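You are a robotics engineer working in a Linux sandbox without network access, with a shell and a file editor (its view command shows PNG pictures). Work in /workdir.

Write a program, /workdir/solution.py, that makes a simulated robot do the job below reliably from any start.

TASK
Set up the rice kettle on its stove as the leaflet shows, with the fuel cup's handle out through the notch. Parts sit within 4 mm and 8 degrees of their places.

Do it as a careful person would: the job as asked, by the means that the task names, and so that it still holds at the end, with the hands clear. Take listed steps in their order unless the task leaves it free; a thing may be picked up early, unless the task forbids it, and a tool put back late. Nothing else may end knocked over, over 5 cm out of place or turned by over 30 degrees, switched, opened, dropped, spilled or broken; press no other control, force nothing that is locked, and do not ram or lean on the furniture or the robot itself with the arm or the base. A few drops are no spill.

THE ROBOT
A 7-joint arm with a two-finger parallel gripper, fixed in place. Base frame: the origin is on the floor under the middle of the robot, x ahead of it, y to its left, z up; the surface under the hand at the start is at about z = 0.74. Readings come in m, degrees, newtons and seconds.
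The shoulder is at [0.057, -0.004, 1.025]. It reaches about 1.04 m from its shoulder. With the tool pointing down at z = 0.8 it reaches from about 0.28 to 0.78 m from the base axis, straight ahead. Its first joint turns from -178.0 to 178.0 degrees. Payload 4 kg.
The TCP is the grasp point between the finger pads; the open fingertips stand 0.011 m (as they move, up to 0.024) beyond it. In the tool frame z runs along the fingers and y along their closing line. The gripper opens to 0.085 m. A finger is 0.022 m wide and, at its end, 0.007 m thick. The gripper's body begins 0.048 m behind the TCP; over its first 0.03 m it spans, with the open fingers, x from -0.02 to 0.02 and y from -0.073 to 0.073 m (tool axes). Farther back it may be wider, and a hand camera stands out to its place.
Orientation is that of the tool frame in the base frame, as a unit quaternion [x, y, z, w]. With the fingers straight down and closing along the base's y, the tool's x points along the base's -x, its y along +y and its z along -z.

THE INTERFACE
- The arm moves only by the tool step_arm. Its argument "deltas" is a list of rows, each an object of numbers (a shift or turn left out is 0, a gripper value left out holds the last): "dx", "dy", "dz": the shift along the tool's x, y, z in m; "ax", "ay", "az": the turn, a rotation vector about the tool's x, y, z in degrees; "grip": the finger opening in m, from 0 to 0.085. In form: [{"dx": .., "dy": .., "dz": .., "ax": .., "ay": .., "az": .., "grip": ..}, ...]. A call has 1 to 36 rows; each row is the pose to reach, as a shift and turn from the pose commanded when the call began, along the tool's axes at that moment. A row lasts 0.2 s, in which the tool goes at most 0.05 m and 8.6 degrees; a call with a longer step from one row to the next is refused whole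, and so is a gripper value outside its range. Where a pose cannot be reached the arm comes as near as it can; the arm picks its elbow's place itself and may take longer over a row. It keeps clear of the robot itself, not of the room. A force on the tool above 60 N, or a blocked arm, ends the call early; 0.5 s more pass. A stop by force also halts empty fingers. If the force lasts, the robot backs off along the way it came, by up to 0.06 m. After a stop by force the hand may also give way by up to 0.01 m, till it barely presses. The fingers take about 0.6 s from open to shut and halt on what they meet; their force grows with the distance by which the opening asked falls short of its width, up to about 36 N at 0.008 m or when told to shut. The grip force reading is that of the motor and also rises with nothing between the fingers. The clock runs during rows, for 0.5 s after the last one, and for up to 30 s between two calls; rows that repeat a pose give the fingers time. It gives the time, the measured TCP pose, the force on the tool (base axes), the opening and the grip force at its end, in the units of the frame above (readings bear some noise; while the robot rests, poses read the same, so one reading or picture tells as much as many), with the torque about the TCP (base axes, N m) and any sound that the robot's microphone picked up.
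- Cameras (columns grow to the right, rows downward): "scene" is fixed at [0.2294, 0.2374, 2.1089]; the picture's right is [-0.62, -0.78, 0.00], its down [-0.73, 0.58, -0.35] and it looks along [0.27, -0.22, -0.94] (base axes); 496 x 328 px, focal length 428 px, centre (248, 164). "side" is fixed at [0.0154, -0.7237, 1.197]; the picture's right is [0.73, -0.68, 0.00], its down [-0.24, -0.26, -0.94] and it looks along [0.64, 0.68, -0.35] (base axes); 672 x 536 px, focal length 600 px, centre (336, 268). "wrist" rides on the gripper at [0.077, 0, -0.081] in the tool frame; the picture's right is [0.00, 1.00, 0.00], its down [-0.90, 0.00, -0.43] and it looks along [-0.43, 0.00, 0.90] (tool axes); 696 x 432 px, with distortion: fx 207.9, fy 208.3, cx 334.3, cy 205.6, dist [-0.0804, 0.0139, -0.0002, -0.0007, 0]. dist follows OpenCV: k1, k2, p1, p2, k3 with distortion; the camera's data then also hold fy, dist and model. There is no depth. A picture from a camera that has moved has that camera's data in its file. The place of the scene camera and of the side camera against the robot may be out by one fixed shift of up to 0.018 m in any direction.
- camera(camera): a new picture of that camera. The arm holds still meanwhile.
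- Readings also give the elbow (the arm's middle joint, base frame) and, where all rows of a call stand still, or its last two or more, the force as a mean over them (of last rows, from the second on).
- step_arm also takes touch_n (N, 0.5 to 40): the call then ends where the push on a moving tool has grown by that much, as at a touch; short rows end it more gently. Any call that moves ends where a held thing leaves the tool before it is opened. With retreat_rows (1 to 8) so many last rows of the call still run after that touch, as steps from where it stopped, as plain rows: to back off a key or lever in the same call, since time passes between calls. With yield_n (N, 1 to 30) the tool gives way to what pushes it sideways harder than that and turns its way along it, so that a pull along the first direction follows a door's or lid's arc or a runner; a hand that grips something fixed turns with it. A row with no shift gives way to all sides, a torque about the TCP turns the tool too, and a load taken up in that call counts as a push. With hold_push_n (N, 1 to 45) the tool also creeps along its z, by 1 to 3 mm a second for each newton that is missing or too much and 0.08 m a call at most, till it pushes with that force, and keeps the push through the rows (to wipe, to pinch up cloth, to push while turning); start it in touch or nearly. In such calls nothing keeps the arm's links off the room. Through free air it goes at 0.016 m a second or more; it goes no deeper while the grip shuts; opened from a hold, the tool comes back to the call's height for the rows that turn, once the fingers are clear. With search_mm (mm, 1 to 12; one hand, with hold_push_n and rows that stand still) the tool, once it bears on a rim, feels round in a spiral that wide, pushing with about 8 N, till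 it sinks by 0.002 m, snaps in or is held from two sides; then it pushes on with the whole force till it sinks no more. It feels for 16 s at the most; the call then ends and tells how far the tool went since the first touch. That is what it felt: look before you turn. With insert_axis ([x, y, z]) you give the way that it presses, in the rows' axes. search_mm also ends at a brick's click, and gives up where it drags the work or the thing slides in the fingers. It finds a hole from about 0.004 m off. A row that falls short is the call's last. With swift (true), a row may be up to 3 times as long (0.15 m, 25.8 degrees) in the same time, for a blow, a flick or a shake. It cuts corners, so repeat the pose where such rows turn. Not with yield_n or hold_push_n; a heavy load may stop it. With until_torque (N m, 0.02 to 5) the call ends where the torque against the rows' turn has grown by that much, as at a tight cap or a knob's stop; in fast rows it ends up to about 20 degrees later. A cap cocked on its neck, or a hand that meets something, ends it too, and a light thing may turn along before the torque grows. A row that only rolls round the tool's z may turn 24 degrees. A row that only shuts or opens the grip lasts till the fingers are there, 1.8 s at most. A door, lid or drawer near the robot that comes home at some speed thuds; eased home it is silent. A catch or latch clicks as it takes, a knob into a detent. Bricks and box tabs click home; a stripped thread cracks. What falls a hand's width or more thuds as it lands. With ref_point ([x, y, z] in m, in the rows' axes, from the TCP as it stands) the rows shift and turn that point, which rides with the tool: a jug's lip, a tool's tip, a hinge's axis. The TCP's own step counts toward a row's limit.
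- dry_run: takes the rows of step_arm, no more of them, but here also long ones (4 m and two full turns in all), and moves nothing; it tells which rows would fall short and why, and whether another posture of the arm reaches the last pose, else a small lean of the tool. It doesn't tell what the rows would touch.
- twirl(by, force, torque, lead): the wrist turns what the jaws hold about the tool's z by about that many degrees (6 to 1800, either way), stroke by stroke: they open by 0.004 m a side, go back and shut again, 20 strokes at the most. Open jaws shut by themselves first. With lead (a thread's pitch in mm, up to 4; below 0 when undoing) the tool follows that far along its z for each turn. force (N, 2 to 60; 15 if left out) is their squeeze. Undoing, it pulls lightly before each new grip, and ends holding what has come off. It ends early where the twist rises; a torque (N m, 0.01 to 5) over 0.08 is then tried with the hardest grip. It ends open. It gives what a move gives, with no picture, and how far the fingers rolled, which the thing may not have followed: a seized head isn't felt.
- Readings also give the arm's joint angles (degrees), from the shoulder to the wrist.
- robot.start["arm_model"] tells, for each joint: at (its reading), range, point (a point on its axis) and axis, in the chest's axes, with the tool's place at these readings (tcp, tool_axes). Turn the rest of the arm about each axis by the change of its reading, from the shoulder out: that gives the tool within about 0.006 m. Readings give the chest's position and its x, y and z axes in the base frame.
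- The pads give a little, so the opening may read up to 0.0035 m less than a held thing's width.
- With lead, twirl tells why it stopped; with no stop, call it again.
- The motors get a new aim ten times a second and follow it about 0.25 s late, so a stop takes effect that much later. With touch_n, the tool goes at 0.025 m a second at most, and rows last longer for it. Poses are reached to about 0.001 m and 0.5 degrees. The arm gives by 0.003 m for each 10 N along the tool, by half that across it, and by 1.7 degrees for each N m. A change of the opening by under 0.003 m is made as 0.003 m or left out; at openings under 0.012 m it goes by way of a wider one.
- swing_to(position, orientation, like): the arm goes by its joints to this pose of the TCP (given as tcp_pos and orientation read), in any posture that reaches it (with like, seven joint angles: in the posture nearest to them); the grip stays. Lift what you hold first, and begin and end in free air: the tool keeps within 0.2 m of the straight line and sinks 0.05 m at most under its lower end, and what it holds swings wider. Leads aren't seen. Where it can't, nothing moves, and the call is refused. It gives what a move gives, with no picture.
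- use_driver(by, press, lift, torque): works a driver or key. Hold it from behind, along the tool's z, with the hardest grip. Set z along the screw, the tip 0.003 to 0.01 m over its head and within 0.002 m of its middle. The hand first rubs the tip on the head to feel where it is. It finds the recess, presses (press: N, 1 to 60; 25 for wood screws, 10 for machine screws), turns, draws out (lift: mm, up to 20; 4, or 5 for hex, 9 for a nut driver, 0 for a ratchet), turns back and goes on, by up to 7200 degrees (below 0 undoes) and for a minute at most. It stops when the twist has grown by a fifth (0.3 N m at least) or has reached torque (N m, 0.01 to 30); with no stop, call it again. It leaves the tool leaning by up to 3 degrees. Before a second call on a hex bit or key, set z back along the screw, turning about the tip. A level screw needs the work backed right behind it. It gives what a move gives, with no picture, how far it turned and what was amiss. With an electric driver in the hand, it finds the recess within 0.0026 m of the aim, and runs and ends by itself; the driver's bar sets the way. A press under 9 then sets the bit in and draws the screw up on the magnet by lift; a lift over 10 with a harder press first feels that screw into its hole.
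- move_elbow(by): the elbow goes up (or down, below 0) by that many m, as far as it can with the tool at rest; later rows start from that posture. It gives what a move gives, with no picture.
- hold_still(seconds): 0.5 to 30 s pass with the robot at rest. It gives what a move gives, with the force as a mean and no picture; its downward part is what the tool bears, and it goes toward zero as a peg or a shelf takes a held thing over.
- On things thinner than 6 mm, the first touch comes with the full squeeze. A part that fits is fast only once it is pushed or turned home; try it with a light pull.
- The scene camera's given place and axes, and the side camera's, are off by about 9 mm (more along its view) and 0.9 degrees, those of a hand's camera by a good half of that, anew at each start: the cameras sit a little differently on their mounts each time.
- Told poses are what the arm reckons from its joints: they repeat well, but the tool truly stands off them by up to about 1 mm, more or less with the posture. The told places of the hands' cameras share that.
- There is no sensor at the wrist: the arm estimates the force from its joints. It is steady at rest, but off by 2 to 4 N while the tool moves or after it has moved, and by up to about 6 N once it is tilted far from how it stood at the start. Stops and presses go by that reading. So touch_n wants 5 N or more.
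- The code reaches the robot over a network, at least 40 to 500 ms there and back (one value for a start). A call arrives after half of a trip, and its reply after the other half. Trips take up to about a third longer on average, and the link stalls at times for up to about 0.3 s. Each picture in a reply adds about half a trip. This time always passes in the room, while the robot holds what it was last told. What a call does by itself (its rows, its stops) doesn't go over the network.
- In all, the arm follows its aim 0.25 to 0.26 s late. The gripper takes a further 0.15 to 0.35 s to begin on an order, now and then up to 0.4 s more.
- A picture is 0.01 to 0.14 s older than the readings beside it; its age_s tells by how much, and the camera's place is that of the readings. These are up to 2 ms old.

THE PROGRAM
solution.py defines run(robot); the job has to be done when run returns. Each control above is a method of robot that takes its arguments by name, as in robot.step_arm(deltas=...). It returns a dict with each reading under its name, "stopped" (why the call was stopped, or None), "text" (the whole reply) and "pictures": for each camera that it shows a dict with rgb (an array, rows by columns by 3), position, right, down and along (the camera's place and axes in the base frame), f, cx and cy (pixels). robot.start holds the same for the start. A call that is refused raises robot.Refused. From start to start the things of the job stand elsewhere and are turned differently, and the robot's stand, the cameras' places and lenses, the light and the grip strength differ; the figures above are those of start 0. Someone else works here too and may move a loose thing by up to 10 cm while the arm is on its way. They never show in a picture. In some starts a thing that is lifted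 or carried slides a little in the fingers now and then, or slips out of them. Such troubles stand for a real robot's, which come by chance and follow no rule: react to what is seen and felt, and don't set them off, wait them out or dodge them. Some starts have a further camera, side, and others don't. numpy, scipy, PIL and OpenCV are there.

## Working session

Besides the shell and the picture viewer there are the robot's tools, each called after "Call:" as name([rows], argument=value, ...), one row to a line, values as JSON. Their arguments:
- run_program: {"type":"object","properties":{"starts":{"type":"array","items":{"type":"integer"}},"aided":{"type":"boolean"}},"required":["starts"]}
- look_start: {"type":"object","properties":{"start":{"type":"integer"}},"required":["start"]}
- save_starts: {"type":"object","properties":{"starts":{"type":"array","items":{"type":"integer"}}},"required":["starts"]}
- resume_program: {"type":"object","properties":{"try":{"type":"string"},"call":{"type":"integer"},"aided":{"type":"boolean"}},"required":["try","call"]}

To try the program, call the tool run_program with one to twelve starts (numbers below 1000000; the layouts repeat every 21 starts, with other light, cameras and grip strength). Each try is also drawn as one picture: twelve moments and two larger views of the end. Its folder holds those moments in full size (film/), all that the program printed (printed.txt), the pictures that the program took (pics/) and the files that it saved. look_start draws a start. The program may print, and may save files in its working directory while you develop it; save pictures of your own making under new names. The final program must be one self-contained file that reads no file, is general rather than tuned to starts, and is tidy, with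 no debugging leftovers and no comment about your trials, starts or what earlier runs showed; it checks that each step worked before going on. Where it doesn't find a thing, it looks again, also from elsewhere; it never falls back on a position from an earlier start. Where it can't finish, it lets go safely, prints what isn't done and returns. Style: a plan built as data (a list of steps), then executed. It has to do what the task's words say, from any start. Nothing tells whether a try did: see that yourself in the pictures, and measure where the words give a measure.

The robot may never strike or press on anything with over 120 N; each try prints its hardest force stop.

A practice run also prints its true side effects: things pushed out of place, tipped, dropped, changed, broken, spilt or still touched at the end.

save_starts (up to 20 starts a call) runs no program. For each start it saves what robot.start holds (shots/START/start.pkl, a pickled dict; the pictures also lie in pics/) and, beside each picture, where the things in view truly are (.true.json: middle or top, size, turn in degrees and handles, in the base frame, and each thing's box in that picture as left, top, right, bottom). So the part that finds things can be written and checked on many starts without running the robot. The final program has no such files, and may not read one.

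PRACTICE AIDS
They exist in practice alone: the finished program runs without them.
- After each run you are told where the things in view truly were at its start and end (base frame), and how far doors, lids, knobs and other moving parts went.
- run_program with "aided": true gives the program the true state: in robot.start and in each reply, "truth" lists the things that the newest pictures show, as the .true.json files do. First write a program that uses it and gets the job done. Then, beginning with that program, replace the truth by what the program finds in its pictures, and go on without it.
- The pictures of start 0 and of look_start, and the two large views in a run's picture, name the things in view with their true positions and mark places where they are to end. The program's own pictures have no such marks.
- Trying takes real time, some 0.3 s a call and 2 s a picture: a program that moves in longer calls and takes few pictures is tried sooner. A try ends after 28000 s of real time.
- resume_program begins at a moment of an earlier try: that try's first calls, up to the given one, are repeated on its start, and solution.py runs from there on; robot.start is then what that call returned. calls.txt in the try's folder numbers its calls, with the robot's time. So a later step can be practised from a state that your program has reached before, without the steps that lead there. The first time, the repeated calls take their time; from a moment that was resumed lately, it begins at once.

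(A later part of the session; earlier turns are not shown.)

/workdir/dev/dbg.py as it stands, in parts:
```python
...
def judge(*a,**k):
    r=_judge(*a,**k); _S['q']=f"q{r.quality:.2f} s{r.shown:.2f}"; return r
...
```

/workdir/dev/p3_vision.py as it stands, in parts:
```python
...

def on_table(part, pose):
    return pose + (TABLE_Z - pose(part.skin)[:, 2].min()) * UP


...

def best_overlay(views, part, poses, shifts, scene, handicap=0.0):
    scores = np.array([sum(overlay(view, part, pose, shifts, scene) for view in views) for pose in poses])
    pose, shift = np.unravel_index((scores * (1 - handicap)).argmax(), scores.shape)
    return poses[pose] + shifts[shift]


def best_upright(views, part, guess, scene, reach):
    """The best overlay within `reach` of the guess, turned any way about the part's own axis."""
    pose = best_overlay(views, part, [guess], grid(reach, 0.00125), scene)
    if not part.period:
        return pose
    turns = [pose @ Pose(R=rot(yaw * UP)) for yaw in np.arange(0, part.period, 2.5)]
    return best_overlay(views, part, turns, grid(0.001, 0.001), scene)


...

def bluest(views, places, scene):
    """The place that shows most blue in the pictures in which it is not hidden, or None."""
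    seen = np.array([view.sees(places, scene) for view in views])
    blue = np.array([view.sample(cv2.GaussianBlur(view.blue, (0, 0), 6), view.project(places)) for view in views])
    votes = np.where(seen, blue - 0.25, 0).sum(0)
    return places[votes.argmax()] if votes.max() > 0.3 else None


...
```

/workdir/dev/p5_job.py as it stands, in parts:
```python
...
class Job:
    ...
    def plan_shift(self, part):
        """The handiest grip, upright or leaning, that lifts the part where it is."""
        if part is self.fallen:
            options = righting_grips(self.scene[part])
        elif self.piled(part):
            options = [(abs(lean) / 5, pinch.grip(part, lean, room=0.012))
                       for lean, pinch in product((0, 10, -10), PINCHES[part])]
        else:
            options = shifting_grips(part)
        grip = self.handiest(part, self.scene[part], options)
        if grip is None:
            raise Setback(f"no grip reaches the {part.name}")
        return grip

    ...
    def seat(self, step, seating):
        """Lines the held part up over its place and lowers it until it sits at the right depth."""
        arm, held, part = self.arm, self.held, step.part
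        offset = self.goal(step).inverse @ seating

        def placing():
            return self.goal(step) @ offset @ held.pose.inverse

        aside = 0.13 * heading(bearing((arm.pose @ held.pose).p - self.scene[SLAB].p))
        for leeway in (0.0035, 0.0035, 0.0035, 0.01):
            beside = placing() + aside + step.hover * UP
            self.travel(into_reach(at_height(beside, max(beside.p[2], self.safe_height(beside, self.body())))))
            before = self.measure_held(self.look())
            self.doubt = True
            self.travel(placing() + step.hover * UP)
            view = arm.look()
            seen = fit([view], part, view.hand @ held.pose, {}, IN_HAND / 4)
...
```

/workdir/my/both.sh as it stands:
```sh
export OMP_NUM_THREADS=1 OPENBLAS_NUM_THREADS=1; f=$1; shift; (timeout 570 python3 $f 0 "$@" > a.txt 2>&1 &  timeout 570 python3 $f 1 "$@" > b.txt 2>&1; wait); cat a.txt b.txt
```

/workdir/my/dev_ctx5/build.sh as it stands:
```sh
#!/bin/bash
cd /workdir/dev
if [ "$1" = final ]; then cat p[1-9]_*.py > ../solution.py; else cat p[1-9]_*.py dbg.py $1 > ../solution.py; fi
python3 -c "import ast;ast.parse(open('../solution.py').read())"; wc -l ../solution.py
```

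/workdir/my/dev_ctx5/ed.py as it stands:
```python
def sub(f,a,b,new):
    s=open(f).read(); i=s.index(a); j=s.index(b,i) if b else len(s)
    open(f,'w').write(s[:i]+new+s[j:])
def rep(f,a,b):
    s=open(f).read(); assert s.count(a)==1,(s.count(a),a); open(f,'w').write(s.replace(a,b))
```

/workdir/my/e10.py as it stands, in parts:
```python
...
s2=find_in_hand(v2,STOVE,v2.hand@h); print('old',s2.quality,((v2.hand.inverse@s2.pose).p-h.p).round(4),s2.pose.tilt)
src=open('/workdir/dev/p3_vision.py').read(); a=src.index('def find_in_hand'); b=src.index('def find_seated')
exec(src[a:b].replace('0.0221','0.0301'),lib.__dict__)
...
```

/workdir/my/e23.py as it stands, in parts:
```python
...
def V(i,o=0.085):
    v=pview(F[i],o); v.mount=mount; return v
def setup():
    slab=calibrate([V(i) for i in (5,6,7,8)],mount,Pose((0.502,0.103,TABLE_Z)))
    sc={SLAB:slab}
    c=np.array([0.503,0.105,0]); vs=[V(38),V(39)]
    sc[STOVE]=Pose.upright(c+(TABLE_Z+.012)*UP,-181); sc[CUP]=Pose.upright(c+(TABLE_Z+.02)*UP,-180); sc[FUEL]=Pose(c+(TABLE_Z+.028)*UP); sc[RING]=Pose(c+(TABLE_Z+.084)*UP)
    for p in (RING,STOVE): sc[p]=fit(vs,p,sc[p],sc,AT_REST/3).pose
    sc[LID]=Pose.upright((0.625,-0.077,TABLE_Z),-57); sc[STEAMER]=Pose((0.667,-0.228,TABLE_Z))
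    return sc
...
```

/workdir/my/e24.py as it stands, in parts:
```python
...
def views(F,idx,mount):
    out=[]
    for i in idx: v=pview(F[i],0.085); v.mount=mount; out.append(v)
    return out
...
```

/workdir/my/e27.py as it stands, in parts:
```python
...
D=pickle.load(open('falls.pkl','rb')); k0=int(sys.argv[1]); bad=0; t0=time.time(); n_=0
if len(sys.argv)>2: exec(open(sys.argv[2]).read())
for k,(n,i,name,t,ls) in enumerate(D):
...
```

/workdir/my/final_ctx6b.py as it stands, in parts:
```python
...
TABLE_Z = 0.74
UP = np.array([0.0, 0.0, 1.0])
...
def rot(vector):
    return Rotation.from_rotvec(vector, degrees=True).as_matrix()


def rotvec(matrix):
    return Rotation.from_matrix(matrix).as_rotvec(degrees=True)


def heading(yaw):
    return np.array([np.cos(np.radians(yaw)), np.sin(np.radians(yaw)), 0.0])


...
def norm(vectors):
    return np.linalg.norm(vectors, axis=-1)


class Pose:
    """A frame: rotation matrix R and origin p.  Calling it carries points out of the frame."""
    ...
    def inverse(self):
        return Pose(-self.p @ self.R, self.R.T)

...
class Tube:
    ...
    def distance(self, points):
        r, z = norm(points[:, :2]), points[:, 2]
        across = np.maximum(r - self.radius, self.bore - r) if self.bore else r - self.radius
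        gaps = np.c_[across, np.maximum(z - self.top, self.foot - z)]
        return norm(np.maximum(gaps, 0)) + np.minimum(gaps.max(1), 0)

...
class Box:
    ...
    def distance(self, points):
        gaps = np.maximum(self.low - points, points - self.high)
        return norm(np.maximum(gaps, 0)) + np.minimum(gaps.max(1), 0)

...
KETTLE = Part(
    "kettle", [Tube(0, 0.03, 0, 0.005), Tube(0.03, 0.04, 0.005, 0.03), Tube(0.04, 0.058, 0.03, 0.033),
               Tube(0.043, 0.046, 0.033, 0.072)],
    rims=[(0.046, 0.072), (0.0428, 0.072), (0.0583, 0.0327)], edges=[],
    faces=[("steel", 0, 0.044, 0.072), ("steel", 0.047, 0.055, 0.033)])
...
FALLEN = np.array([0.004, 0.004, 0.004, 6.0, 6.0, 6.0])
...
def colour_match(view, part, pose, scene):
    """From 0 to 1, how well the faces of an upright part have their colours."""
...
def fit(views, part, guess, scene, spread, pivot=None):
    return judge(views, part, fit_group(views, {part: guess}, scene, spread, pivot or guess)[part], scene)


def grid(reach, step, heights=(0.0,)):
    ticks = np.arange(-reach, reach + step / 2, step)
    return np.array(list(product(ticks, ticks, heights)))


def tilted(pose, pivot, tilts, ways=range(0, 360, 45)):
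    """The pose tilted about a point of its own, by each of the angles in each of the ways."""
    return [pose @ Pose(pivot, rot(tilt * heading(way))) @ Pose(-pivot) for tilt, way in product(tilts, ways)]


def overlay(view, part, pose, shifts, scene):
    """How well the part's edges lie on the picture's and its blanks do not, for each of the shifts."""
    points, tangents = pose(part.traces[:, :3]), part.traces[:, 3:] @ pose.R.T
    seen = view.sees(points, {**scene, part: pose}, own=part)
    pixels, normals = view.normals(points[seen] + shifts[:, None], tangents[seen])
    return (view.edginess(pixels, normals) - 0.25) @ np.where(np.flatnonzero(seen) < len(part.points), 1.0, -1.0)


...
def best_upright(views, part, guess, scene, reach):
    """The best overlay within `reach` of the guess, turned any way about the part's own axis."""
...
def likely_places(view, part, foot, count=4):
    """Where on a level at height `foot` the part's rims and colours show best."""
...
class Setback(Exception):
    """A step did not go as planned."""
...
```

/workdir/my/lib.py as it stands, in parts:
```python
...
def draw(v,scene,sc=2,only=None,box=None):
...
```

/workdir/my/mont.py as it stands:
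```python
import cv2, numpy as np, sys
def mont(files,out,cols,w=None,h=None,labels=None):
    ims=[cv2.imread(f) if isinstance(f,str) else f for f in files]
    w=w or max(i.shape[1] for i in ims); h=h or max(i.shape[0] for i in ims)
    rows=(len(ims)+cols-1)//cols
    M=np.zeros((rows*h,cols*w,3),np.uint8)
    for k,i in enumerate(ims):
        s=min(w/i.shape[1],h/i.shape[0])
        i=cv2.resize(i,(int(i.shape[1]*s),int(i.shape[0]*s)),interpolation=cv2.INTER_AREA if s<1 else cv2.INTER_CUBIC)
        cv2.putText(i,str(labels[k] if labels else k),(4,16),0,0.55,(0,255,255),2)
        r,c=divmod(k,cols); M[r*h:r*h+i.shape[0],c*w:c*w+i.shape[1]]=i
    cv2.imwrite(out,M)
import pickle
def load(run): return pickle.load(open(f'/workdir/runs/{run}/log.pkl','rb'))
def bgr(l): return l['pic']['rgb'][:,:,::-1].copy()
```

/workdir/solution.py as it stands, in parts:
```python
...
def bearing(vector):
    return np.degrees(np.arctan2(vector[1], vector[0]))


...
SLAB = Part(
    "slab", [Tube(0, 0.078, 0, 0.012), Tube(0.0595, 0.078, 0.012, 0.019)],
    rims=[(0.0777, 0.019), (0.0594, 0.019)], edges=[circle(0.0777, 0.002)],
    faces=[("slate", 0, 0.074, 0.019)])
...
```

```bash
cd /workdir/my && sed -i 's/Pose((0.502,0.103,TABLE_Z)))$/Pose((0.502,0.103,TABLE_Z))).pose/' e23.py && grep -n calibrate e23.py && cat lib.py | head -40 && cat ov.py | head -40 && time python3 e23.py
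```

```text
8:    slab=calibrate([V(i) for i in (5,6,7,8)],mount,Pose((0.502,0.103,TABLE_Z))).pose
import glob,pickle,json
exec(''.join(open(f).read() for f in sorted(glob.glob('/workdir/dev/p[1-9]_*.py'))))
from mont import *
NAMES={'slab':SLAB,'stove':STOVE,'cup':CUP,'block':FUEL,'ring':RING,'kettle':KETTLE,'insert':STEAMER,'lid':LID}
def tposes(truth):
    out={}
    for t in truth or []:
        p=NAMES.get(t['name'].split()[-1])
        if p is None: continue
        c=np.array(t['centre']); c[2]=t['foot_top_z'][0]; yaw=t['yaw']-90
        if p is CUP: c=c-0.035*heading(yaw)
        out[p]=Pose.upright(c,yaw)
    return out
def mkview(l,mount):
    s=l['last']; return View(l['pic'],Pose(s['tcp_pos'],Rotation.from_quat(s['orientation']).as_matrix()),s['width'],mount)
def draw(v,scene,sc=2,only=None,box=None):
    im=cv2.resize(v.rgb[:,:,::-1].clip(0,255).astype(np.uint8),None,fx=sc,fy=sc,interpolation=cv2.INTER_CUBIC)
    cs,_=cv2.findContours(cv2.resize(v.free,None,fx=sc,fy=sc).astype(np.uint8),cv2.RETR_LIST,cv2.CHAIN_APPROX_SIMPLE); cv2.drawContours(im,cs,-1,(255,0,255),1)
    for p,pose in scene.items():
        if only and p not in only: continue
        P=pose(p.points); ok=v.sees(P,scene,own=p)
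        for u in v.project(P[ok]): cv2.circle(im,tuple(int(round(16*((x+.5)*sc-.5))) for x in u),12,(0,255,0),-1,cv2.LINE_AA,4)
    if box: im=im[box[1]*sc:box[3]*sc,box[0]*sc:box[2]*sc]
    return im.copy()
def shot(s):
    d=pickle.load(open(f'/workdir/shots/{s}/start.pkl','rb')); T=[]
    for f in glob.glob(f'/workdir/shots/{s}/pics/*.true.json'): T+=json.load(open(f))['things']
    return dict(pic=d['pictures']['wrist'],last=d,truth=T,tag=str(s))
BY={p.name:p for p in PARTS}
def job_of(l):
    class R: start=l['last']
    j=Job(R); j.arm.mount=Pose(*l['mount']); j.leaflet=Pose(*l['leaflet']); j.stack=[BY[n] for n in l['stack']]
    j.scene={BY[n]:Pose(*q) for n,q in l['scene'].items()}
    if l['held']: j.held=Held(BY[l['held'][0]],Pose(*l['held'][1]),j.arm.opening)
    return j
from lib import *
def pview(f,opening=0.02):
    j=json.load(open(f[:-3]+'json')); j['rgb']=cv2.imread(f)[:,:,::-1]
    u,_,vt=np.linalg.svd(np.c_[j['right'],j['down'],j['along']]); cam=Pose(j['position'],u@vt)
    ct=Pose((0.077,0,-0.081),np.c_[[0,1,0],[-0.9026,0,-0.4305],[-0.4305,0,0.9026]])
    return View(j,cam@ct.inverse,opening,Pose())
if __name__=='__main__':
    F=sorted(glob.glob('/workdir/runs/042_start317/pics/*_wrist.png')); ims=[];labs=[]
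    for i in (13,14,15,16):
        v=pview(F[i]); im=cv2.imread(F[i])
        for c,col in (((0.584,0.029),(0,255,0)),((0.519,0.026),(0,0,255))):
            for u in v.project(circle(0.078,0.759)[:,:3]+[*c,0]): cv2.circle(im,tuple(int(x) for x in u),1,col,-1)
        ims.append(im); labs.append(F[i].split('/')[-1][:3]+' '+str(v.hand.p.round(3)))
    mont(ims,'o.png',2,labels=labs)
[0.00160319 0.00330759 0.00384255] [-0.03120224  0.55833001  0.03423286] {'slab': array([0.5016, 0.1036, 0.7399]), 'stove': array([0.5029, 0.103 , 0.752 ]), 'fuel cup': array([0.503, 0.105, 0.76 ]), 'fuel block': array([0.503, 0.105, 0.768]), 'ring': array([0.5019, 0.1025, 0.824 ]), 'lid': array([ 0.625, -0.077,  0.74 ]), 'steamer': array([ 0.667, -0.228,  0.74 ])}
[0.485 0.004 0.749] 9.7 0.34 0.79 1.0 -0.003
[ 0.483 -0.002  0.75 ] 2.5 0.32 0.76 1.0 -0.0034
[0.493 0.125 0.768] 19.3 0.45 0.48 1.0 -0.0038
5.671472549438477
0.74 [([0.483, -0.012], 181), ([0.5, 0.113], 52), ([0.478, 0.12], 44)]
0.748 [([0.483, -0.007], 172), ([0.502, 0.108], 93), ([0.525, 0.12], 34)]
0.756 [([0.485, -0.005], 131), ([0.502, 0.105], 105), ([0.522, 0.118], 40)]
0.764 [([0.485, 0.0], 71), ([0.5, 0.103], 91), ([0.518, 0.12], 47)]
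0.772 [([0.488, 0.005], 44), ([0.5, 0.103], 193), ([0.2, 0.008], -12)]
0.78 [([0.488, 0.008], 14), ([0.49, 0.11], 101), ([0.495, 0.093], 56)]
0.788 [([0.492, 0.108], 56), ([0.49, 0.01], -25), ([0.512, 0.105], 53)]
0.796 [([0.495, 0.103], 53), ([0.505, 0.088], 41), ([0.51, 0.103], 65)]
0.804 [([0.505, 0.088], -3), ([0.5, 0.105], 32), ([0.498, 0.015], -18)]
0.812 [([0.502, 0.103], 67), ([0.5, 0.018], -31), ([0.298, 0.0], -26)]
0.82 [([0.502, 0.093], 62), ([0.498, 0.025], -33), ([0.305, 0.003], -35)]
0.828 [([0.502, 0.09], 21), ([0.495, 0.03], -58), ([0.302, 0.008], -28)]
0.836 [([0.502, 0.085], -30), ([0.41, 0.065], -75), ([0.32, 0.013], -29)]
0.844 [([0.498, 0.083], -63), ([0.415, 0.058], -68), ([0.33, 0.018], -26)]
0.852 [([0.498, 0.075], -79), ([0.512, 0.085], -46), ([0.425, 0.05], -73)]
real	0m11.609s
user	0m11.231s
sys	0m0.684s
```

```bash
cd /workdir/my && cat > patchA.py <<'EOF'
def fits_in(part, pose, scene):
    """Whether the part, at this pose, keeps out of the table and of the other parts."""
    skin = pose(part.skin)
    depths = np.min([skin[:, 2] - TABLE_Z] + [other.distance(at.inverse(skin)) for other, at in scene.items()], axis=0)
    return (depths < -0.0025).mean() < 0.015

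def ranked_overlays(views, part, poses, shifts, scene):
    scores = np.array([sum(overlay(view, part, pose, shifts, scene) for view in views) for pose in poses])
    return [poses[row] + shifts[scores[row].argmax()] for row in np.argsort(-scores.max(1))]

def find_fallen(views, part, around, scene):
    places = [place for foot in np.arange(TABLE_Z, around[2] + 0.005, 0.008)
              for place in likely_places(views[1], part, foot, 3) if norm((place - around)[:2]) < 0.13]
    shifts = grid(0.002, 0.002)
    places.sort(key=lambda place: -sum(overlay(view, part, Pose(place), shifts, scene) for view in views).max())
    pivot = np.mean([z for _, z in part.rims]) * UP
    for place in places[:5]:
        pose = best_upright(views, part, Pose(place), scene, 0.0025)
        poses = [pose] + tilted(pose, pivot, range(7, 43, 7), range(0, 360, 30))
        for pose in ranked_overlays(views, part, poses, grid(0.005, 0.0025, (-0.004, 0.0, 0.004)), scene)[:3]:
            for _ in range(2):
                pose = fit(views, part, pose, scene, FALLEN).pose
            if fits_in(part, pose, scene):
                yield judge(views, part, pose, scene)
EOF
bash both.sh e27.py patchA.py
```

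```text
2 034_start22 fuel cup 42 NONE
34 054_start4015 kettle 39 NONE
38 054_start4017 kettle 40 NONE
3020 (array([0.498 , 0.1143, 0.8021]), 19) truth 0.484 -0.005 0.785
bad 3 of 21 6.1 s each
37 054_start4017 kettle 40 NONE
bad 1 of 20 5.1 s each
```

```bash
cd /workdir/my && cat > e28.py <<'EOF'
from e23 import *
import sys
exec(open(sys.argv[1]).read())
sc=setup()
vs=[V(i) for i in (44,45,46)]; t=time.time(); ims=[]
for seen in find_fallen(vs,KETTLE,np.array((0.49,0.06,0.855)),sc):
    sk=seen.pose(KETTLE.skin); d=np.min([o.distance(a.inverse(sk)) for o,a in sc.items()],axis=0)
    print(seen.pose(0.036*UP).round(3),round(seen.pose.tilt,1),round(seen.quality,2),round(seen.shown,2),round(colour_match(vs[1],KETTLE,seen.pose,sc),2),round(d.min(),4),(d<-0.0025).mean().round(3))
print(time.time()-t)
true=Pose((0.484,-0.005,0.785),rot(19*heading(-10)))@Pose(-0.036*UP)
for _ in range(3): s=fit(vs,KETTLE,true,sc,FALLEN); true=s.pose
print(true(0.036*UP),true.tilt,s.quality,rotvec(true.R))
mont([draw(v,{**sc,KETTLE:true},sc=1,only=[KETTLE]) for v in vs],'o.png',2)
EOF
python3 e28.py patchA.py
```

```text
[0.502 0.105 0.806] 0.6 0.4 0.55 1.0 -0.0023 0.0
[ 0.484 -0.005  0.786] 25.9 0.67 0.81 1.0 -0.003 0.003
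[ 0.484 -0.005  0.786] 25.9 0.67 0.81 1.0 -0.0029 0.003
[ 0.484 -0.005  0.785] 27.0 0.65 0.81 1.0 -0.0031 0.003
[ 0.484 -0.003  0.789] 27.6 0.46 0.81 1.0 -0.0033 0.01
[ 0.484 -0.004  0.785] 21.1 0.44 0.8 1.0 -0.0039 0.01
[ 0.485 -0.003  0.785] 14.4 0.35 0.8 1.0 -0.0039 0.007
[ 0.485 -0.002  0.785] 9.0 0.34 0.79 1.0 -0.0024 0.0
8.66584324836731
[ 0.48404694 -0.00509035  0.78555012] 25.901262156941243 0.6667371016205512 [25.75996091 -2.70430874  0.8808895 ]
```

View /workdir/my/o.png

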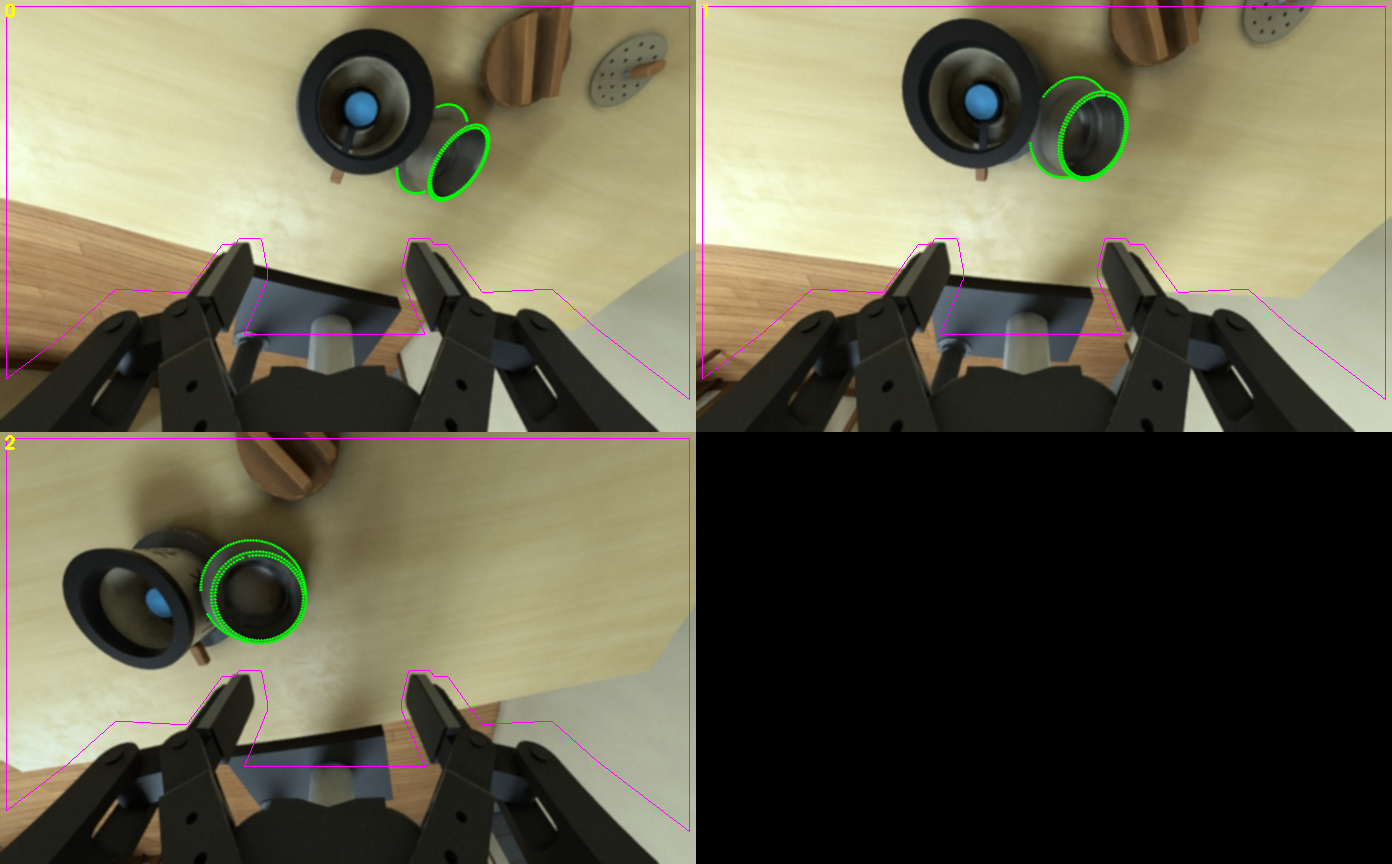

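```bash
cd /workdir/my && sed -i 's/if len(sys.argv)>2: exec(open(sys.argv\[2\]).read())/import lib\nif len(sys.argv)>2: exec(open(sys.argv[2]).read(),lib.__dict__)/' e27.py && bash both.sh e27.py patchA.py
```

```text
2 034_start22 fuel cup 42 NONE
3020 (array([ 0.484 , -0.0051,  0.7855]), 26) truth 0.484 -0.005 0.785
bad 1 of 21 8.0 s each
bad 0 of 20 6.8 s each
```

```bash
cd /workdir/dev && python3 - <<'EOF'
from ed import *
sub('p3_vision.py','def best_overlay(','def best_upright(','''def ranked_overlays(views, part, poses, shifts, scene, handicap=0.0):
    """Each of the poses at its best shift, the best overlay first."""
    scores = np.array([sum(overlay(view, part, pose, shifts, scene) for view in views) for pose in poses])
    scores *= 1 - handicap
    return [poses[row] + shifts[scores[row].argmax()] for row in np.argsort(-scores.max(1), kind="stable")]


def best_overlay(views, part, poses, shifts, scene, handicap=0.0):
    return ranked_overlays(views, part, poses, shifts, scene, handicap)[0]


''')
rep('p3_vision.py','''def on_table(part, pose):''','''def has_room(part, pose, scene):
    """Whether the part, at this pose, keeps out of the table and of the other parts."""
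    skin = pose(part.skin)
    gaps = np.min([skin[:, 2] - TABLE_Z] + [other.distance(at.inverse(skin)) for other, at in scene.items()], axis=0)
    return (gaps < -0.0025).mean() < 0.015


def on_table(part, pose):''')
sub('p3_vision.py','''    for place in places[:5]:
        pose, pivot''','def bluest(','''    pivot = np.mean([z for _, z in part.rims]) * UP
    for place in places[:5]:
        upright = best_upright(views, part, Pose(place), scene, 0.0025)
        poses = [upright] + tilted(upright, pivot, range(7, 43, 7), range(0, 360, 30))
        for pose in ranked_overlays(views, part, poses, grid(0.005, 0.0025, (-0.004, 0.0, 0.004)), scene)[:3]:
            for _ in range(2):
                pose = fit(views, part, pose, scene, FALLEN).pose
            if has_room(part, pose, scene):
                yield judge(views, part, pose, scene)


''')
rep('p5_job.py','aside = 0.13 * heading','aside = 0.15 * heading')
rep('p5_job.py','''        if grip is None:
            raise Setback(f"no grip reaches''','''        if grip is None:
            self.fallen = part  # it may not lie as was thought
            raise Setback(f"no grip reaches''')
EOF
./build.sh final; cd ../my; bash both.sh e27.py; sed -n 1,60p e8.py
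```

```text
1588 ../solution.py
2 034_start22 fuel cup 42 NONE
3020 (array([ 0.484 , -0.0051,  0.7855]), 26) truth 0.484 -0.005 0.785
bad 1 of 21 7.9 s each
bad 0 of 20 6.7 s each
# planner coverage on random layouts (no vision, no physics)
import sys,time
from lib import *
class R: start=dict(tcp_pos=[.37,-.27,1.03],orientation=[0,1,0,0],width=.085); 
R.start['joint angles']=[0,20,0,80,0,80,0]
class Fake(Job):
    def locate(s,p): pass
    def reach_for(s,part,grip):
        h=s.scene[part]@grip.hand; s.put(h); s.acts.append(f"{part.name}:{180-h.tilt:.0f}")
    def put(s,h): s.arm.state=dict(s.arm.state,tcp_pos=h.p,orientation=Rotation.from_matrix(h.R).as_quat()); s.arm.aim=h
    def pick(s,part,grip):
        s.reach_for(part,grip); s.held=Held(part,s.arm.pose.inverse@s.scene.pop(part),grip.width); s.put(s.arm.aim+CARRY_HEIGHT*UP)
    def go(s,goal,*a,**k): s.put(goal)
    def travel(s,goal,*a,**k): s.put(goal)
    def check_hold(s): pass
    def release(s): s.scene[s.held.part],s.held=s.arm.pose@s.held.pose,None
    def seat(s,step,seating):
        g=s.goal(step); s.put(Pose.upright(g.p,seating.yaw)@s.held.pose.inverse); s.stack.append(step.part); s.acts[-1]+=f'*{seating.tilt:.1f}'
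def layout(rng,wide):
    lx=rng.uniform(.92,1.0+wide); ly=rng.uniform(-.13-wide,.15+wide); yaw=rng.uniform(-4,4)
    F=Pose.upright((lx,ly,TABLE_Z),yaw)
    sc={SLAB:Pose.upright(F((rng.uniform(-.44,-.27),rng.uniform(-.08,.08),0)))}
    for p in (STOVE,CUP,RING,KETTLE,STEAMER,LID,FUEL):
        sg=1 if p in (STOVE,CUP,RING) else -1
        for _ in range(2000):
            q=Pose.upright(F((rng.uniform(-.61,-.17),sg*rng.uniform(0,.48),0)),rng.uniform(0,360))
            c=q(p.skin).mean(0)
            if norm(c[:2])<.895+wide and norm(c[:2])>.34 and clearance(q(p.skin),sc)>0.03: break
        sc[p]=q
    return F@Pose.upright((-0.093,0,0),180),sc
def sim(leaf,sc):
    j=Fake(R); j.leaflet=leaf; j.scene=dict(sc); j.stack=[SLAB]; j.acts=[]
    j.arm.feel_toward=lambda g,*a: j.put(g)
    try:
        for _ in range(16):
            if not j.remaining(PLAN): return None,j
            j.advance(j.remaining(PLAN)[0])
        return 'loop',j
    except Setback as e: return str(e),j
if __name__=='__main__':
    a,b,wide=int(sys.argv[1]),int(sys.argv[2]),float(sys.argv[3]); bad=0
    for s in range(a,b):
        leaf,sc=layout(np.random.default_rng(s),wide); e,j=sim(leaf,sc)
        if e:
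            bad+=1; p=j.remaining(PLAN)[0].part
            print(s,e,'slab',sc[SLAB].p[:2].round(3),round(norm((sc[SLAB].p-BASE_AXIS)[:2]),3),p.name,sc[p].p[:2].round(3),round(norm((sc[p].p-BASE_AXIS)[:2]),3),'leaf',leaf.p[:2].round(2),j.acts[-2:],flush=True)
    print('bad',bad,'of',b-a)
```

```bash
cd /workdir/dev && python3 - <<'EOF'
from ed import *
rep('p5_job.py','''        aside = 0.15 * heading(bearing((arm.pose @ held.pose).p - self.scene[SLAB].p))
''','''        away = ((arm.pose @ held.pose).p - self.scene[SLAB].p)[:2]
        aside = np.clip(norm(away), 0.13, 0.15) * heading(bearing(away))
''')
EOF
./build.sh final; cp /workdir/solution.py /workdir/my/final_ctx7a.py; md5sum /workdir/solution.py; awk 'length>120' /workdir/solution.py | wc -l; grep -n -i "dbg\|pickle\|open(\|truth" /workdir/solution.py
```

```text
1589 ../solution.py
f415a5c98a9cf71277d667d178cf7219  /workdir/solution.py
0
```

Call:
run_program(starts=[3020,5000,5001,5002,5003,5004,5005,5006,5007,5008,5009,5010])

```text
start 3020: the program ran to its end; ended at 405 s after 217 calls; force stops 0; side effects: none; picture: runs/055_start3020/film.png
truly, at the start (base frame, m): round stove slab middle [0.502, 0.103, 0.749], turned 179.0 degrees; clay stove middle [0.455, 0.282, 0.78], turned -73.0 degrees; iron fuel cup middle [0.615, 0.277, 0.753], turned 29.0 degrees; blue fuel block middle [0.785, -0.045, 0.755], turned 102.0 degrees; iron stove ring middle [0.731, 0.102, 0.749], turned -32.0 degrees; flanged rice kettle middle [0.458, -0.122, 0.776], turned -9.0 degrees; steamer insert middle [0.667, -0.228, 0.755], turned -69.0 degrees; wooden kettle lid middle [0.625, -0.077, 0.761], turned 33.0 degrees
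truly, at the end (base frame, m): round stove slab middle [0.502, 0.103, 0.749], turned 179.0 degrees; clay stove middle [0.502, 0.104, 0.792], turned -90.0 degrees; iron fuel cup middle [0.467, 0.103, 0.773], turned -89.0 degrees; blue fuel block middle [0.503, 0.103, 0.783], turned 117.0 degrees; iron stove ring middle [0.502, 0.104, 0.833], turned -22.0 degrees; flanged rice kettle middle [0.503, 0.103, 0.848], turned 21.0 degrees; steamer insert middle [0.503, 0.104, 0.861], turned -39.0 degrees; wooden kettle lid middle [0.502, 0.104, 0.899], turned 90.0 degrees
The rice kettle is set up.

start 5000: the program ran to its end; ended at 289 s after 138 calls; force stops 0; side effects: none; picture: runs/055_start5000/film.png
truly, at the start (base frame, m): round stove slab middle [0.584, 0.029, 0.749], turned -74.0 degrees; clay stove middle [0.374, 0.266, 0.78], turned -12.0 degrees; iron fuel cup middle [0.669, 0.479, 0.753], turned 174.0 degrees; blue fuel block middle [0.722, -0.113, 0.755], turned -67.0 degrees; iron stove ring middle [0.699, 0.267, 0.749], turned 39.0 degrees; flanged rice kettle middle [0.457, -0.17, 0.776], turned 108.0 degrees; steamer insert middle [0.707, -0.288, 0.755], turned 157.0 degrees; wooden kettle lid middle [0.76, 0.084, 0.761], turned -178.0 degrees
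truly, at the end (base frame, m): round stove slab middle [0.584, 0.029, 0.749], turned -74.0 degrees; clay stove middle [0.584, 0.03, 0.792], turned -90.0 degrees; iron fuel cup middle [0.55, 0.031, 0.773], turned -92.0 degrees; blue fuel block middle [0.585, 0.029, 0.791], turned 20.0 degrees; iron stove ring middle [0.699, 0.267, 0.749], turned 39.0 degrees; flanged rice kettle middle [0.457, -0.17, 0.776], turned 108.0 degrees; steamer insert middle [0.707, -0.288, 0.755], turned 157.0 degrees; wooden kettle lid middle [0.76, 0.084, 0.761], turned -178.0 degrees
Setback: the fuel block slipped out of the fingers.
Setback: no grip reaches the fuel block.
Setback: no grip reaches the fuel block.
Setback: no grip reaches the fuel block.
Setback: no grip reaches the fuel block.
Setback: no grip reaches the fuel block.
Not finished. Not in place: fuel block, ring, kettle, steamer, lid

start 5001: the program ran to its end; ended at 345 s after 196 calls; force stops 0; side effects: none; picture: runs/055_start5001/film.png
truly, at the start (base frame, m): round stove slab middle [0.44, 0.129, 0.749], turned 118.0 degrees; clay stove middle [0.669, 0.151, 0.78], turned -150.0 degrees; iron fuel cup middle [0.566, 0.377, 0.753], turned -96.0 degrees; blue fuel block middle [0.602, -0.415, 0.755], turned 74.0 degrees; iron stove ring middle [0.731, 0.333, 0.749], turned 73.0 degrees; flanged rice kettle middle [0.496, -0.11, 0.776], turned -91.0 degrees; steamer insert middle [0.683, -0.261, 0.755], turned -95.0 degrees; wooden kettle lid middle [0.738, -0.061, 0.761], turned -47.0 degrees
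truly, at the end (base frame, m): round stove slab middle [0.44, 0.129, 0.749], turned 118.0 degrees; clay stove middle [0.439, 0.13, 0.792], turned -87.0 degrees; iron fuel cup middle [0.405, 0.127, 0.773], turned -87.0 degrees; blue fuel block middle [0.44, 0.13, 0.783], turned 138.0 degrees; iron stove ring middle [0.44, 0.13, 0.833], turned 59.0 degrees; flanged rice kettle middle [0.44, 0.13, 0.848], turned -58.0 degrees; steamer insert middle [0.44, 0.13, 0.861], turned -48.0 degrees; wooden kettle lid middle [0.44, 0.13, 0.899], turned -87.0 degrees
The rice kettle is set up.

start 5002: the program ran to its end; ended at 389 s after 221 calls; force stops 0; side effects: none; picture: runs/055_start5002/film.png
truly, at the start (base frame, m): round stove slab middle [0.734, 0.003, 0.749], turned -101.0 degrees; clay stove middle [0.427, 0.035, 0.78], turned -83.0 degrees; iron fuel cup middle [0.447, 0.269, 0.753], turned -130.0 degrees; blue fuel block middle [0.678, -0.174, 0.755], turned 105.0 degrees; iron stove ring middle [0.697, 0.237, 0.749], turned 153.0 degrees; flanged rice kettle middle [0.521, -0.168, 0.776], turned 80.0 degrees; steamer insert middle [0.71, -0.318, 0.755], turned 89.0 degrees; wooden kettle lid middle [0.831, -0.3, 0.761], turned -105.0 degrees
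truly, at the end (base frame, m): round stove slab middle [0.734, 0.003, 0.749], turned -101.0 degrees; clay stove middle [0.734, 0.003, 0.792], turned -90.0 degrees; iron fuel cup middle [0.699, 0.003, 0.773], turned -90.0 degrees; blue fuel block middle [0.734, 0.004, 0.783], turned 119.0 degrees; iron stove ring middle [0.734, 0.003, 0.833], turned 134.0 degrees; flanged rice kettle middle [0.734, 0.004, 0.848], turned 108.0 degrees; steamer insert middle [0.734, 0.003, 0.861], turned 120.0 degrees; wooden kettle lid middle [0.734, 0.004, 0.899], turned -90.0 degrees; leaflet middle [1.001, 0.081, 0.873], turned -90.0 degrees
The rice kettle is set up.

start 5003: the program ran to its end; ended at 425 s after 208 calls; force stops 0; side effects: none; picture: runs/055_start5003/film.png
truly, at the start (base frame, m): round stove slab middle [0.524, -0.016, 0.749], turned 74.0 degrees; clay stove middle [0.445, 0.179, 0.78], turned 167.0 degrees; iron fuel cup middle [0.577, 0.361, 0.753], turned 5.0 degrees; blue fuel block middle [0.341, -0.069, 0.755], turned 171.0 degrees; iron stove ring middle [0.643, 0.176, 0.749], turned -172.0 degrees; flanged rice kettle middle [0.616, -0.198, 0.776], turned -91.0 degrees; steamer insert middle [0.634, -0.395, 0.755], turned 99.0 degrees; wooden kettle lid middle [0.746, -0.048, 0.761], turned -46.0 degrees
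truly, at the end (base frame, m): round stove slab middle [0.524, -0.017, 0.749], turned 74.0 degrees; clay stove middle [0.525, -0.016, 0.792], turned -89.0 degrees; iron fuel cup middle [0.49, -0.018, 0.773], turned -89.0 degrees; blue fuel block middle [0.525, -0.016, 0.783], turned -172.0 degrees; iron stove ring middle [0.524, -0.016, 0.833], turned 174.0 degrees; flanged rice kettle middle [0.525, -0.016, 0.848], turned -77.0 degrees; steamer insert middle [0.525, -0.016, 0.861], turned 130.0 degrees; wooden kettle lid middle [0.525, -0.016, 0.899], turned -89.0 degrees
The rice kettle is set up.

start 5004: the program ran to its end; ended at 463 s after 237 calls; force stops 0; side effects: none; picture: runs/055_start5004/film.png
truly, at the start (base frame, m): round stove slab middle [0.579, 0.0, 0.749], turned -90.0 degrees; clay stove middle [0.442, 0.183, 0.78], turned -164.0 degrees; iron fuel cup middle [0.508, 0.359, 0.753], turned 9.0 degrees; blue fuel block middle [0.596, -0.338, 0.755], turned -162.0 degrees; iron stove ring middle [0.732, 0.263, 0.749], turned 4.0 degrees; flanged rice kettle middle [0.392, -0.209, 0.776], turned -5.0 degrees; steamer insert middle [0.718, -0.325, 0.755], turned 121.0 degrees; wooden kettle lid middle [0.682, -0.164, 0.761], turned -70.0 degrees
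truly, at the end (base frame, m): round stove slab middle [0.579, 0.0, 0.749], turned -90.0 degrees; clay stove middle [0.578, 0.001, 0.792], turned -93.0 degrees; iron fuel cup middle [0.545, 0.003, 0.773], turned -93.0 degrees; blue fuel block middle [0.58, 0.0, 0.783], turned -135.0 degrees; iron stove ring middle [0.579, 0.001, 0.833], turned -15.0 degrees; flanged rice kettle middle [0.579, 0.0, 0.848], turned 20.0 degrees; steamer insert middle [0.579, 0.0, 0.861], turned 147.0 degrees; wooden kettle lid middle [0.578, 0.001, 0.899], turned -92.0 degrees
Setback: the fingers did not close on the lid.
The rice kettle is set up.

start 5005: the program ran to its end; ended at 400 s after 212 calls; force stops 0; side effects: none; picture: runs/055_start5005/film.png
truly, at the start (base frame, m): round stove slab middle [0.64, 0.088, 0.749], turned 106.0 degrees; clay stove middle [0.393, 0.155, 0.78], turned 120.0 degrees; iron fuel cup middle [0.571, 0.385, 0.753], turned -46.0 degrees; blue fuel block middle [0.582, -0.192, 0.755], turned 43.0 degrees; iron stove ring middle [0.737, 0.369, 0.749], turned -80.0 degrees; flanged rice kettle middle [0.604, -0.087, 0.776], turned -177.0 degrees; steamer insert middle [0.533, -0.364, 0.755], turned 153.0 degrees; wooden kettle lid middle [0.754, -0.09, 0.761], turned -108.0 degrees
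truly, at the end (base frame, m): round stove slab middle [0.64, 0.088, 0.749], turned 106.0 degrees; clay stove middle [0.64, 0.088, 0.792], turned -91.0 degrees; iron fuel cup middle [0.605, 0.088, 0.773], turned -90.0 degrees; blue fuel block middle [0.641, 0.089, 0.783], turned 73.0 degrees; iron stove ring middle [0.64, 0.089, 0.833], turned -106.0 degrees; flanged rice kettle middle [0.64, 0.088, 0.848], turned -166.0 degrees; steamer insert middle [0.641, 0.088, 0.861], turned -164.0 degrees; wooden kettle lid middle [0.641, 0.088, 0.899], turned -92.0 degrees; leaflet middle [0.941, 0.115, 0.873], turned -90.0 degrees
The rice kettle is set up.

start 5006: the program ran to its end; ended at 437 s after 233 calls; force stops 0; side effects: none; picture: runs/055_start5006/film.png
truly, at the start (base frame, m): round stove slab middle [0.678, 0.099, 0.749], turned -171.0 degrees; clay stove middle [0.45, 0.315, 0.78], turned 85.0 degrees; iron fuel cup middle [0.671, 0.45, 0.753], turned 73.0 degrees; blue fuel block middle [0.737, -0.216, 0.755], turned 62.0 degrees; iron stove ring middle [0.677, 0.29, 0.749], turned -65.0 degrees; flanged rice kettle middle [0.486, -0.207, 0.776], turned -170.0 degrees; steamer insert middle [0.415, -0.023, 0.755], turned 70.0 degrees; wooden kettle lid middle [0.63, -0.117, 0.761], turned 96.0 degrees
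truly, at the end (base frame, m): round stove slab middle [0.678, 0.099, 0.749], turned -171.0 degrees; clay stove middle [0.678, 0.099, 0.792], turned -92.0 degrees; iron fuel cup middle [0.642, 0.102, 0.773], turned -93.0 degrees; blue fuel block middle [0.678, 0.099, 0.783], turned 89.0 degrees; iron stove ring middle [0.678, 0.099, 0.833], turned -82.0 degrees; flanged rice kettle middle [0.677, 0.099, 0.848], turned -129.0 degrees; steamer insert middle [0.679, 0.099, 0.861], turned 78.0 degrees; wooden kettle lid middle [0.677, 0.099, 0.899], turned 87.0 degrees; leaflet middle [0.946, 0.072, 0.873], turned -91.0 degrees
The rice kettle is set up.

start 5007: the program ran to its end; ended at 610 s after 265 calls; force stops 0; side effects: none; picture: runs/055_start5007/film.png
truly, at the start (base frame, m): round stove slab middle [0.498, -0.043, 0.749], turned -12.0 degrees; clay stove middle [0.454, 0.133, 0.78], turned 90.0 degrees; iron fuel cup middle [0.541, 0.321, 0.753], turned 128.0 degrees; blue fuel block middle [0.589, -0.404, 0.755], turned 30.0 degrees; iron stove ring middle [0.761, 0.203, 0.749], turned -52.0 degrees; flanged rice kettle middle [0.405, -0.247, 0.776], turned 69.0 degrees; steamer insert middle [0.688, -0.025, 0.755], turned 30.0 degrees; wooden kettle lid middle [0.728, -0.405, 0.761], turned 68.0 degrees
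truly, at the end (base frame, m): round stove slab middle [0.498, -0.043, 0.749], turned -12.0 degrees; clay stove middle [0.497, -0.044, 0.792], turned -88.0 degrees; iron fuel cup middle [0.462, -0.045, 0.773], turned -89.0 degrees; blue fuel block middle [0.499, -0.044, 0.783], turned 58.0 degrees; iron stove ring middle [0.497, -0.044, 0.833], turned -67.0 degrees; flanged rice kettle middle [0.498, -0.043, 0.848], turned 102.0 degrees; steamer insert middle [0.498, -0.043, 0.861], turned 31.0 degrees; wooden kettle lid middle [0.498, -0.043, 0.899], turned 92.0 degrees
Setback: the fuel cup or a part near it has been moved.
The rice kettle is set up.

start 5008: the program ran to its end; ended at 523 s after 283 calls; force stops 0; side effects: none; picture: runs/055_start5008/film.png
truly, at the start (base frame, m): round stove slab middle [0.539, -0.018, 0.749], turned -111.0 degrees; clay stove middle [0.503, 0.179, 0.78], turned 113.0 degrees; iron fuel cup middle [0.552, 0.373, 0.753], turned 116.0 degrees; blue fuel block middle [0.698, -0.462, 0.755], turned -167.0 degrees; iron stove ring middle [0.751, 0.064, 0.749], turned -176.0 degrees; flanged rice kettle middle [0.544, -0.215, 0.776], turned 84.0 degrees; steamer insert middle [0.611, -0.348, 0.755], turned 92.0 degrees; wooden kettle lid middle [0.789, -0.302, 0.761], turned 33.0 degrees
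truly, at the end (base frame, m): round stove slab middle [0.539, -0.018, 0.749], turned -111.0 degrees; clay stove middle [0.539, -0.018, 0.792], turned -91.0 degrees; iron fuel cup middle [0.504, -0.017, 0.773], turned -90.0 degrees; blue fuel block middle [0.54, -0.018, 0.783], turned -125.0 degrees; iron stove ring middle [0.538, -0.018, 0.833], turned -177.0 degrees; flanged rice kettle middle [0.539, -0.018, 0.848], turned 99.0 degrees; steamer insert middle [0.54, -0.019, 0.861], turned 121.0 degrees; wooden kettle lid middle [0.539, -0.018, 0.899], turned 89.0 degrees
Setback: the fingers met something on the way to the fuel cup.
Setback: the steamer or a part near it has been moved.
Setback: the lid slipped out of the fingers.
The rice kettle is set up.

start 5009: the program ran to its end; ended at 501 s after 269 calls; force stops 0; side effects: none; picture: runs/055_start5009/film.png
truly, at the start (base frame, m): round stove slab middle [0.517, -0.039, 0.749], turned 91.0 degrees; clay stove middle [0.342, 0.028, 0.78], turned 27.0 degrees; iron fuel cup middle [0.737, 0.211, 0.753], turned 150.0 degrees; blue fuel block middle [0.78, -0.325, 0.755], turned -105.0 degrees; iron stove ring middle [0.742, 0.061, 0.749], turned -96.0 degrees; flanged rice kettle middle [0.471, -0.258, 0.776], turned 65.0 degrees; steamer insert middle [0.585, -0.47, 0.755], turned -45.0 degrees; wooden kettle lid middle [0.737, -0.223, 0.761], turned -98.0 degrees
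truly, at the end (base frame, m): round stove slab middle [0.517, -0.039, 0.749], turned 91.0 degrees; clay stove middle [0.516, -0.039, 0.792], turned -87.0 degrees; iron fuel cup middle [0.482, -0.04, 0.773], turned -88.0 degrees; blue fuel block middle [0.518, -0.039, 0.783], turned -76.0 degrees; iron stove ring middle [0.517, -0.039, 0.833], turned -105.0 degrees; flanged rice kettle middle [0.516, -0.038, 0.848], turned 95.0 degrees; steamer insert middle [0.517, -0.038, 0.861], turned -14.0 degrees; wooden kettle lid middle [0.516, -0.038, 0.899], turned -87.0 degrees
Setback: the steamer slipped out of the fingers.
The rice kettle is set up.

start 5010: the program ran to its end; ended at 565 s after 270 calls; force stops 0; side effects: none; picture: runs/055_start5010/film.png
truly, at the start (base frame, m): round stove slab middle [0.633, 0.166, 0.749], turned 10.0 degrees; clay stove middle [0.54, 0.362, 0.78], turned 103.0 degrees; iron fuel cup middle [0.435, 0.586, 0.753], turned 175.0 degrees; blue fuel block middle [0.426, -0.216, 0.755], turned 107.0 degrees; iron stove ring middle [0.715, 0.441, 0.749], turned 119.0 degrees; flanged rice kettle middle [0.572, -0.035, 0.776], turned 128.0 degrees; steamer insert middle [0.649, -0.246, 0.755], turned -19.0 degrees; wooden kettle lid middle [0.758, -0.043, 0.761], turned -121.0 degrees
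truly, at the end (base frame, m): round stove slab middle [0.633, 0.166, 0.749], turned 10.0 degrees; clay stove middle [0.633, 0.166, 0.792], turned -88.0 degrees; iron fuel cup middle [0.598, 0.166, 0.773], turned -89.0 degrees; blue fuel block middle [0.633, 0.167, 0.783], turned 153.0 degrees; iron stove ring middle [0.632, 0.166, 0.833], turned 95.0 degrees; flanged rice kettle middle [0.632, 0.166, 0.848], turned 146.0 degrees; steamer insert middle [0.633, 0.167, 0.861], turned 8.0 degrees; wooden kettle lid middle [0.632, 0.166, 0.899], turned -90.0 degrees; leaflet middle [0.949, 0.148, 0.873], turned -88.0 degrees
Setback: the fuel cup slipped out of the fingers.
The rice kettle is set up.
```

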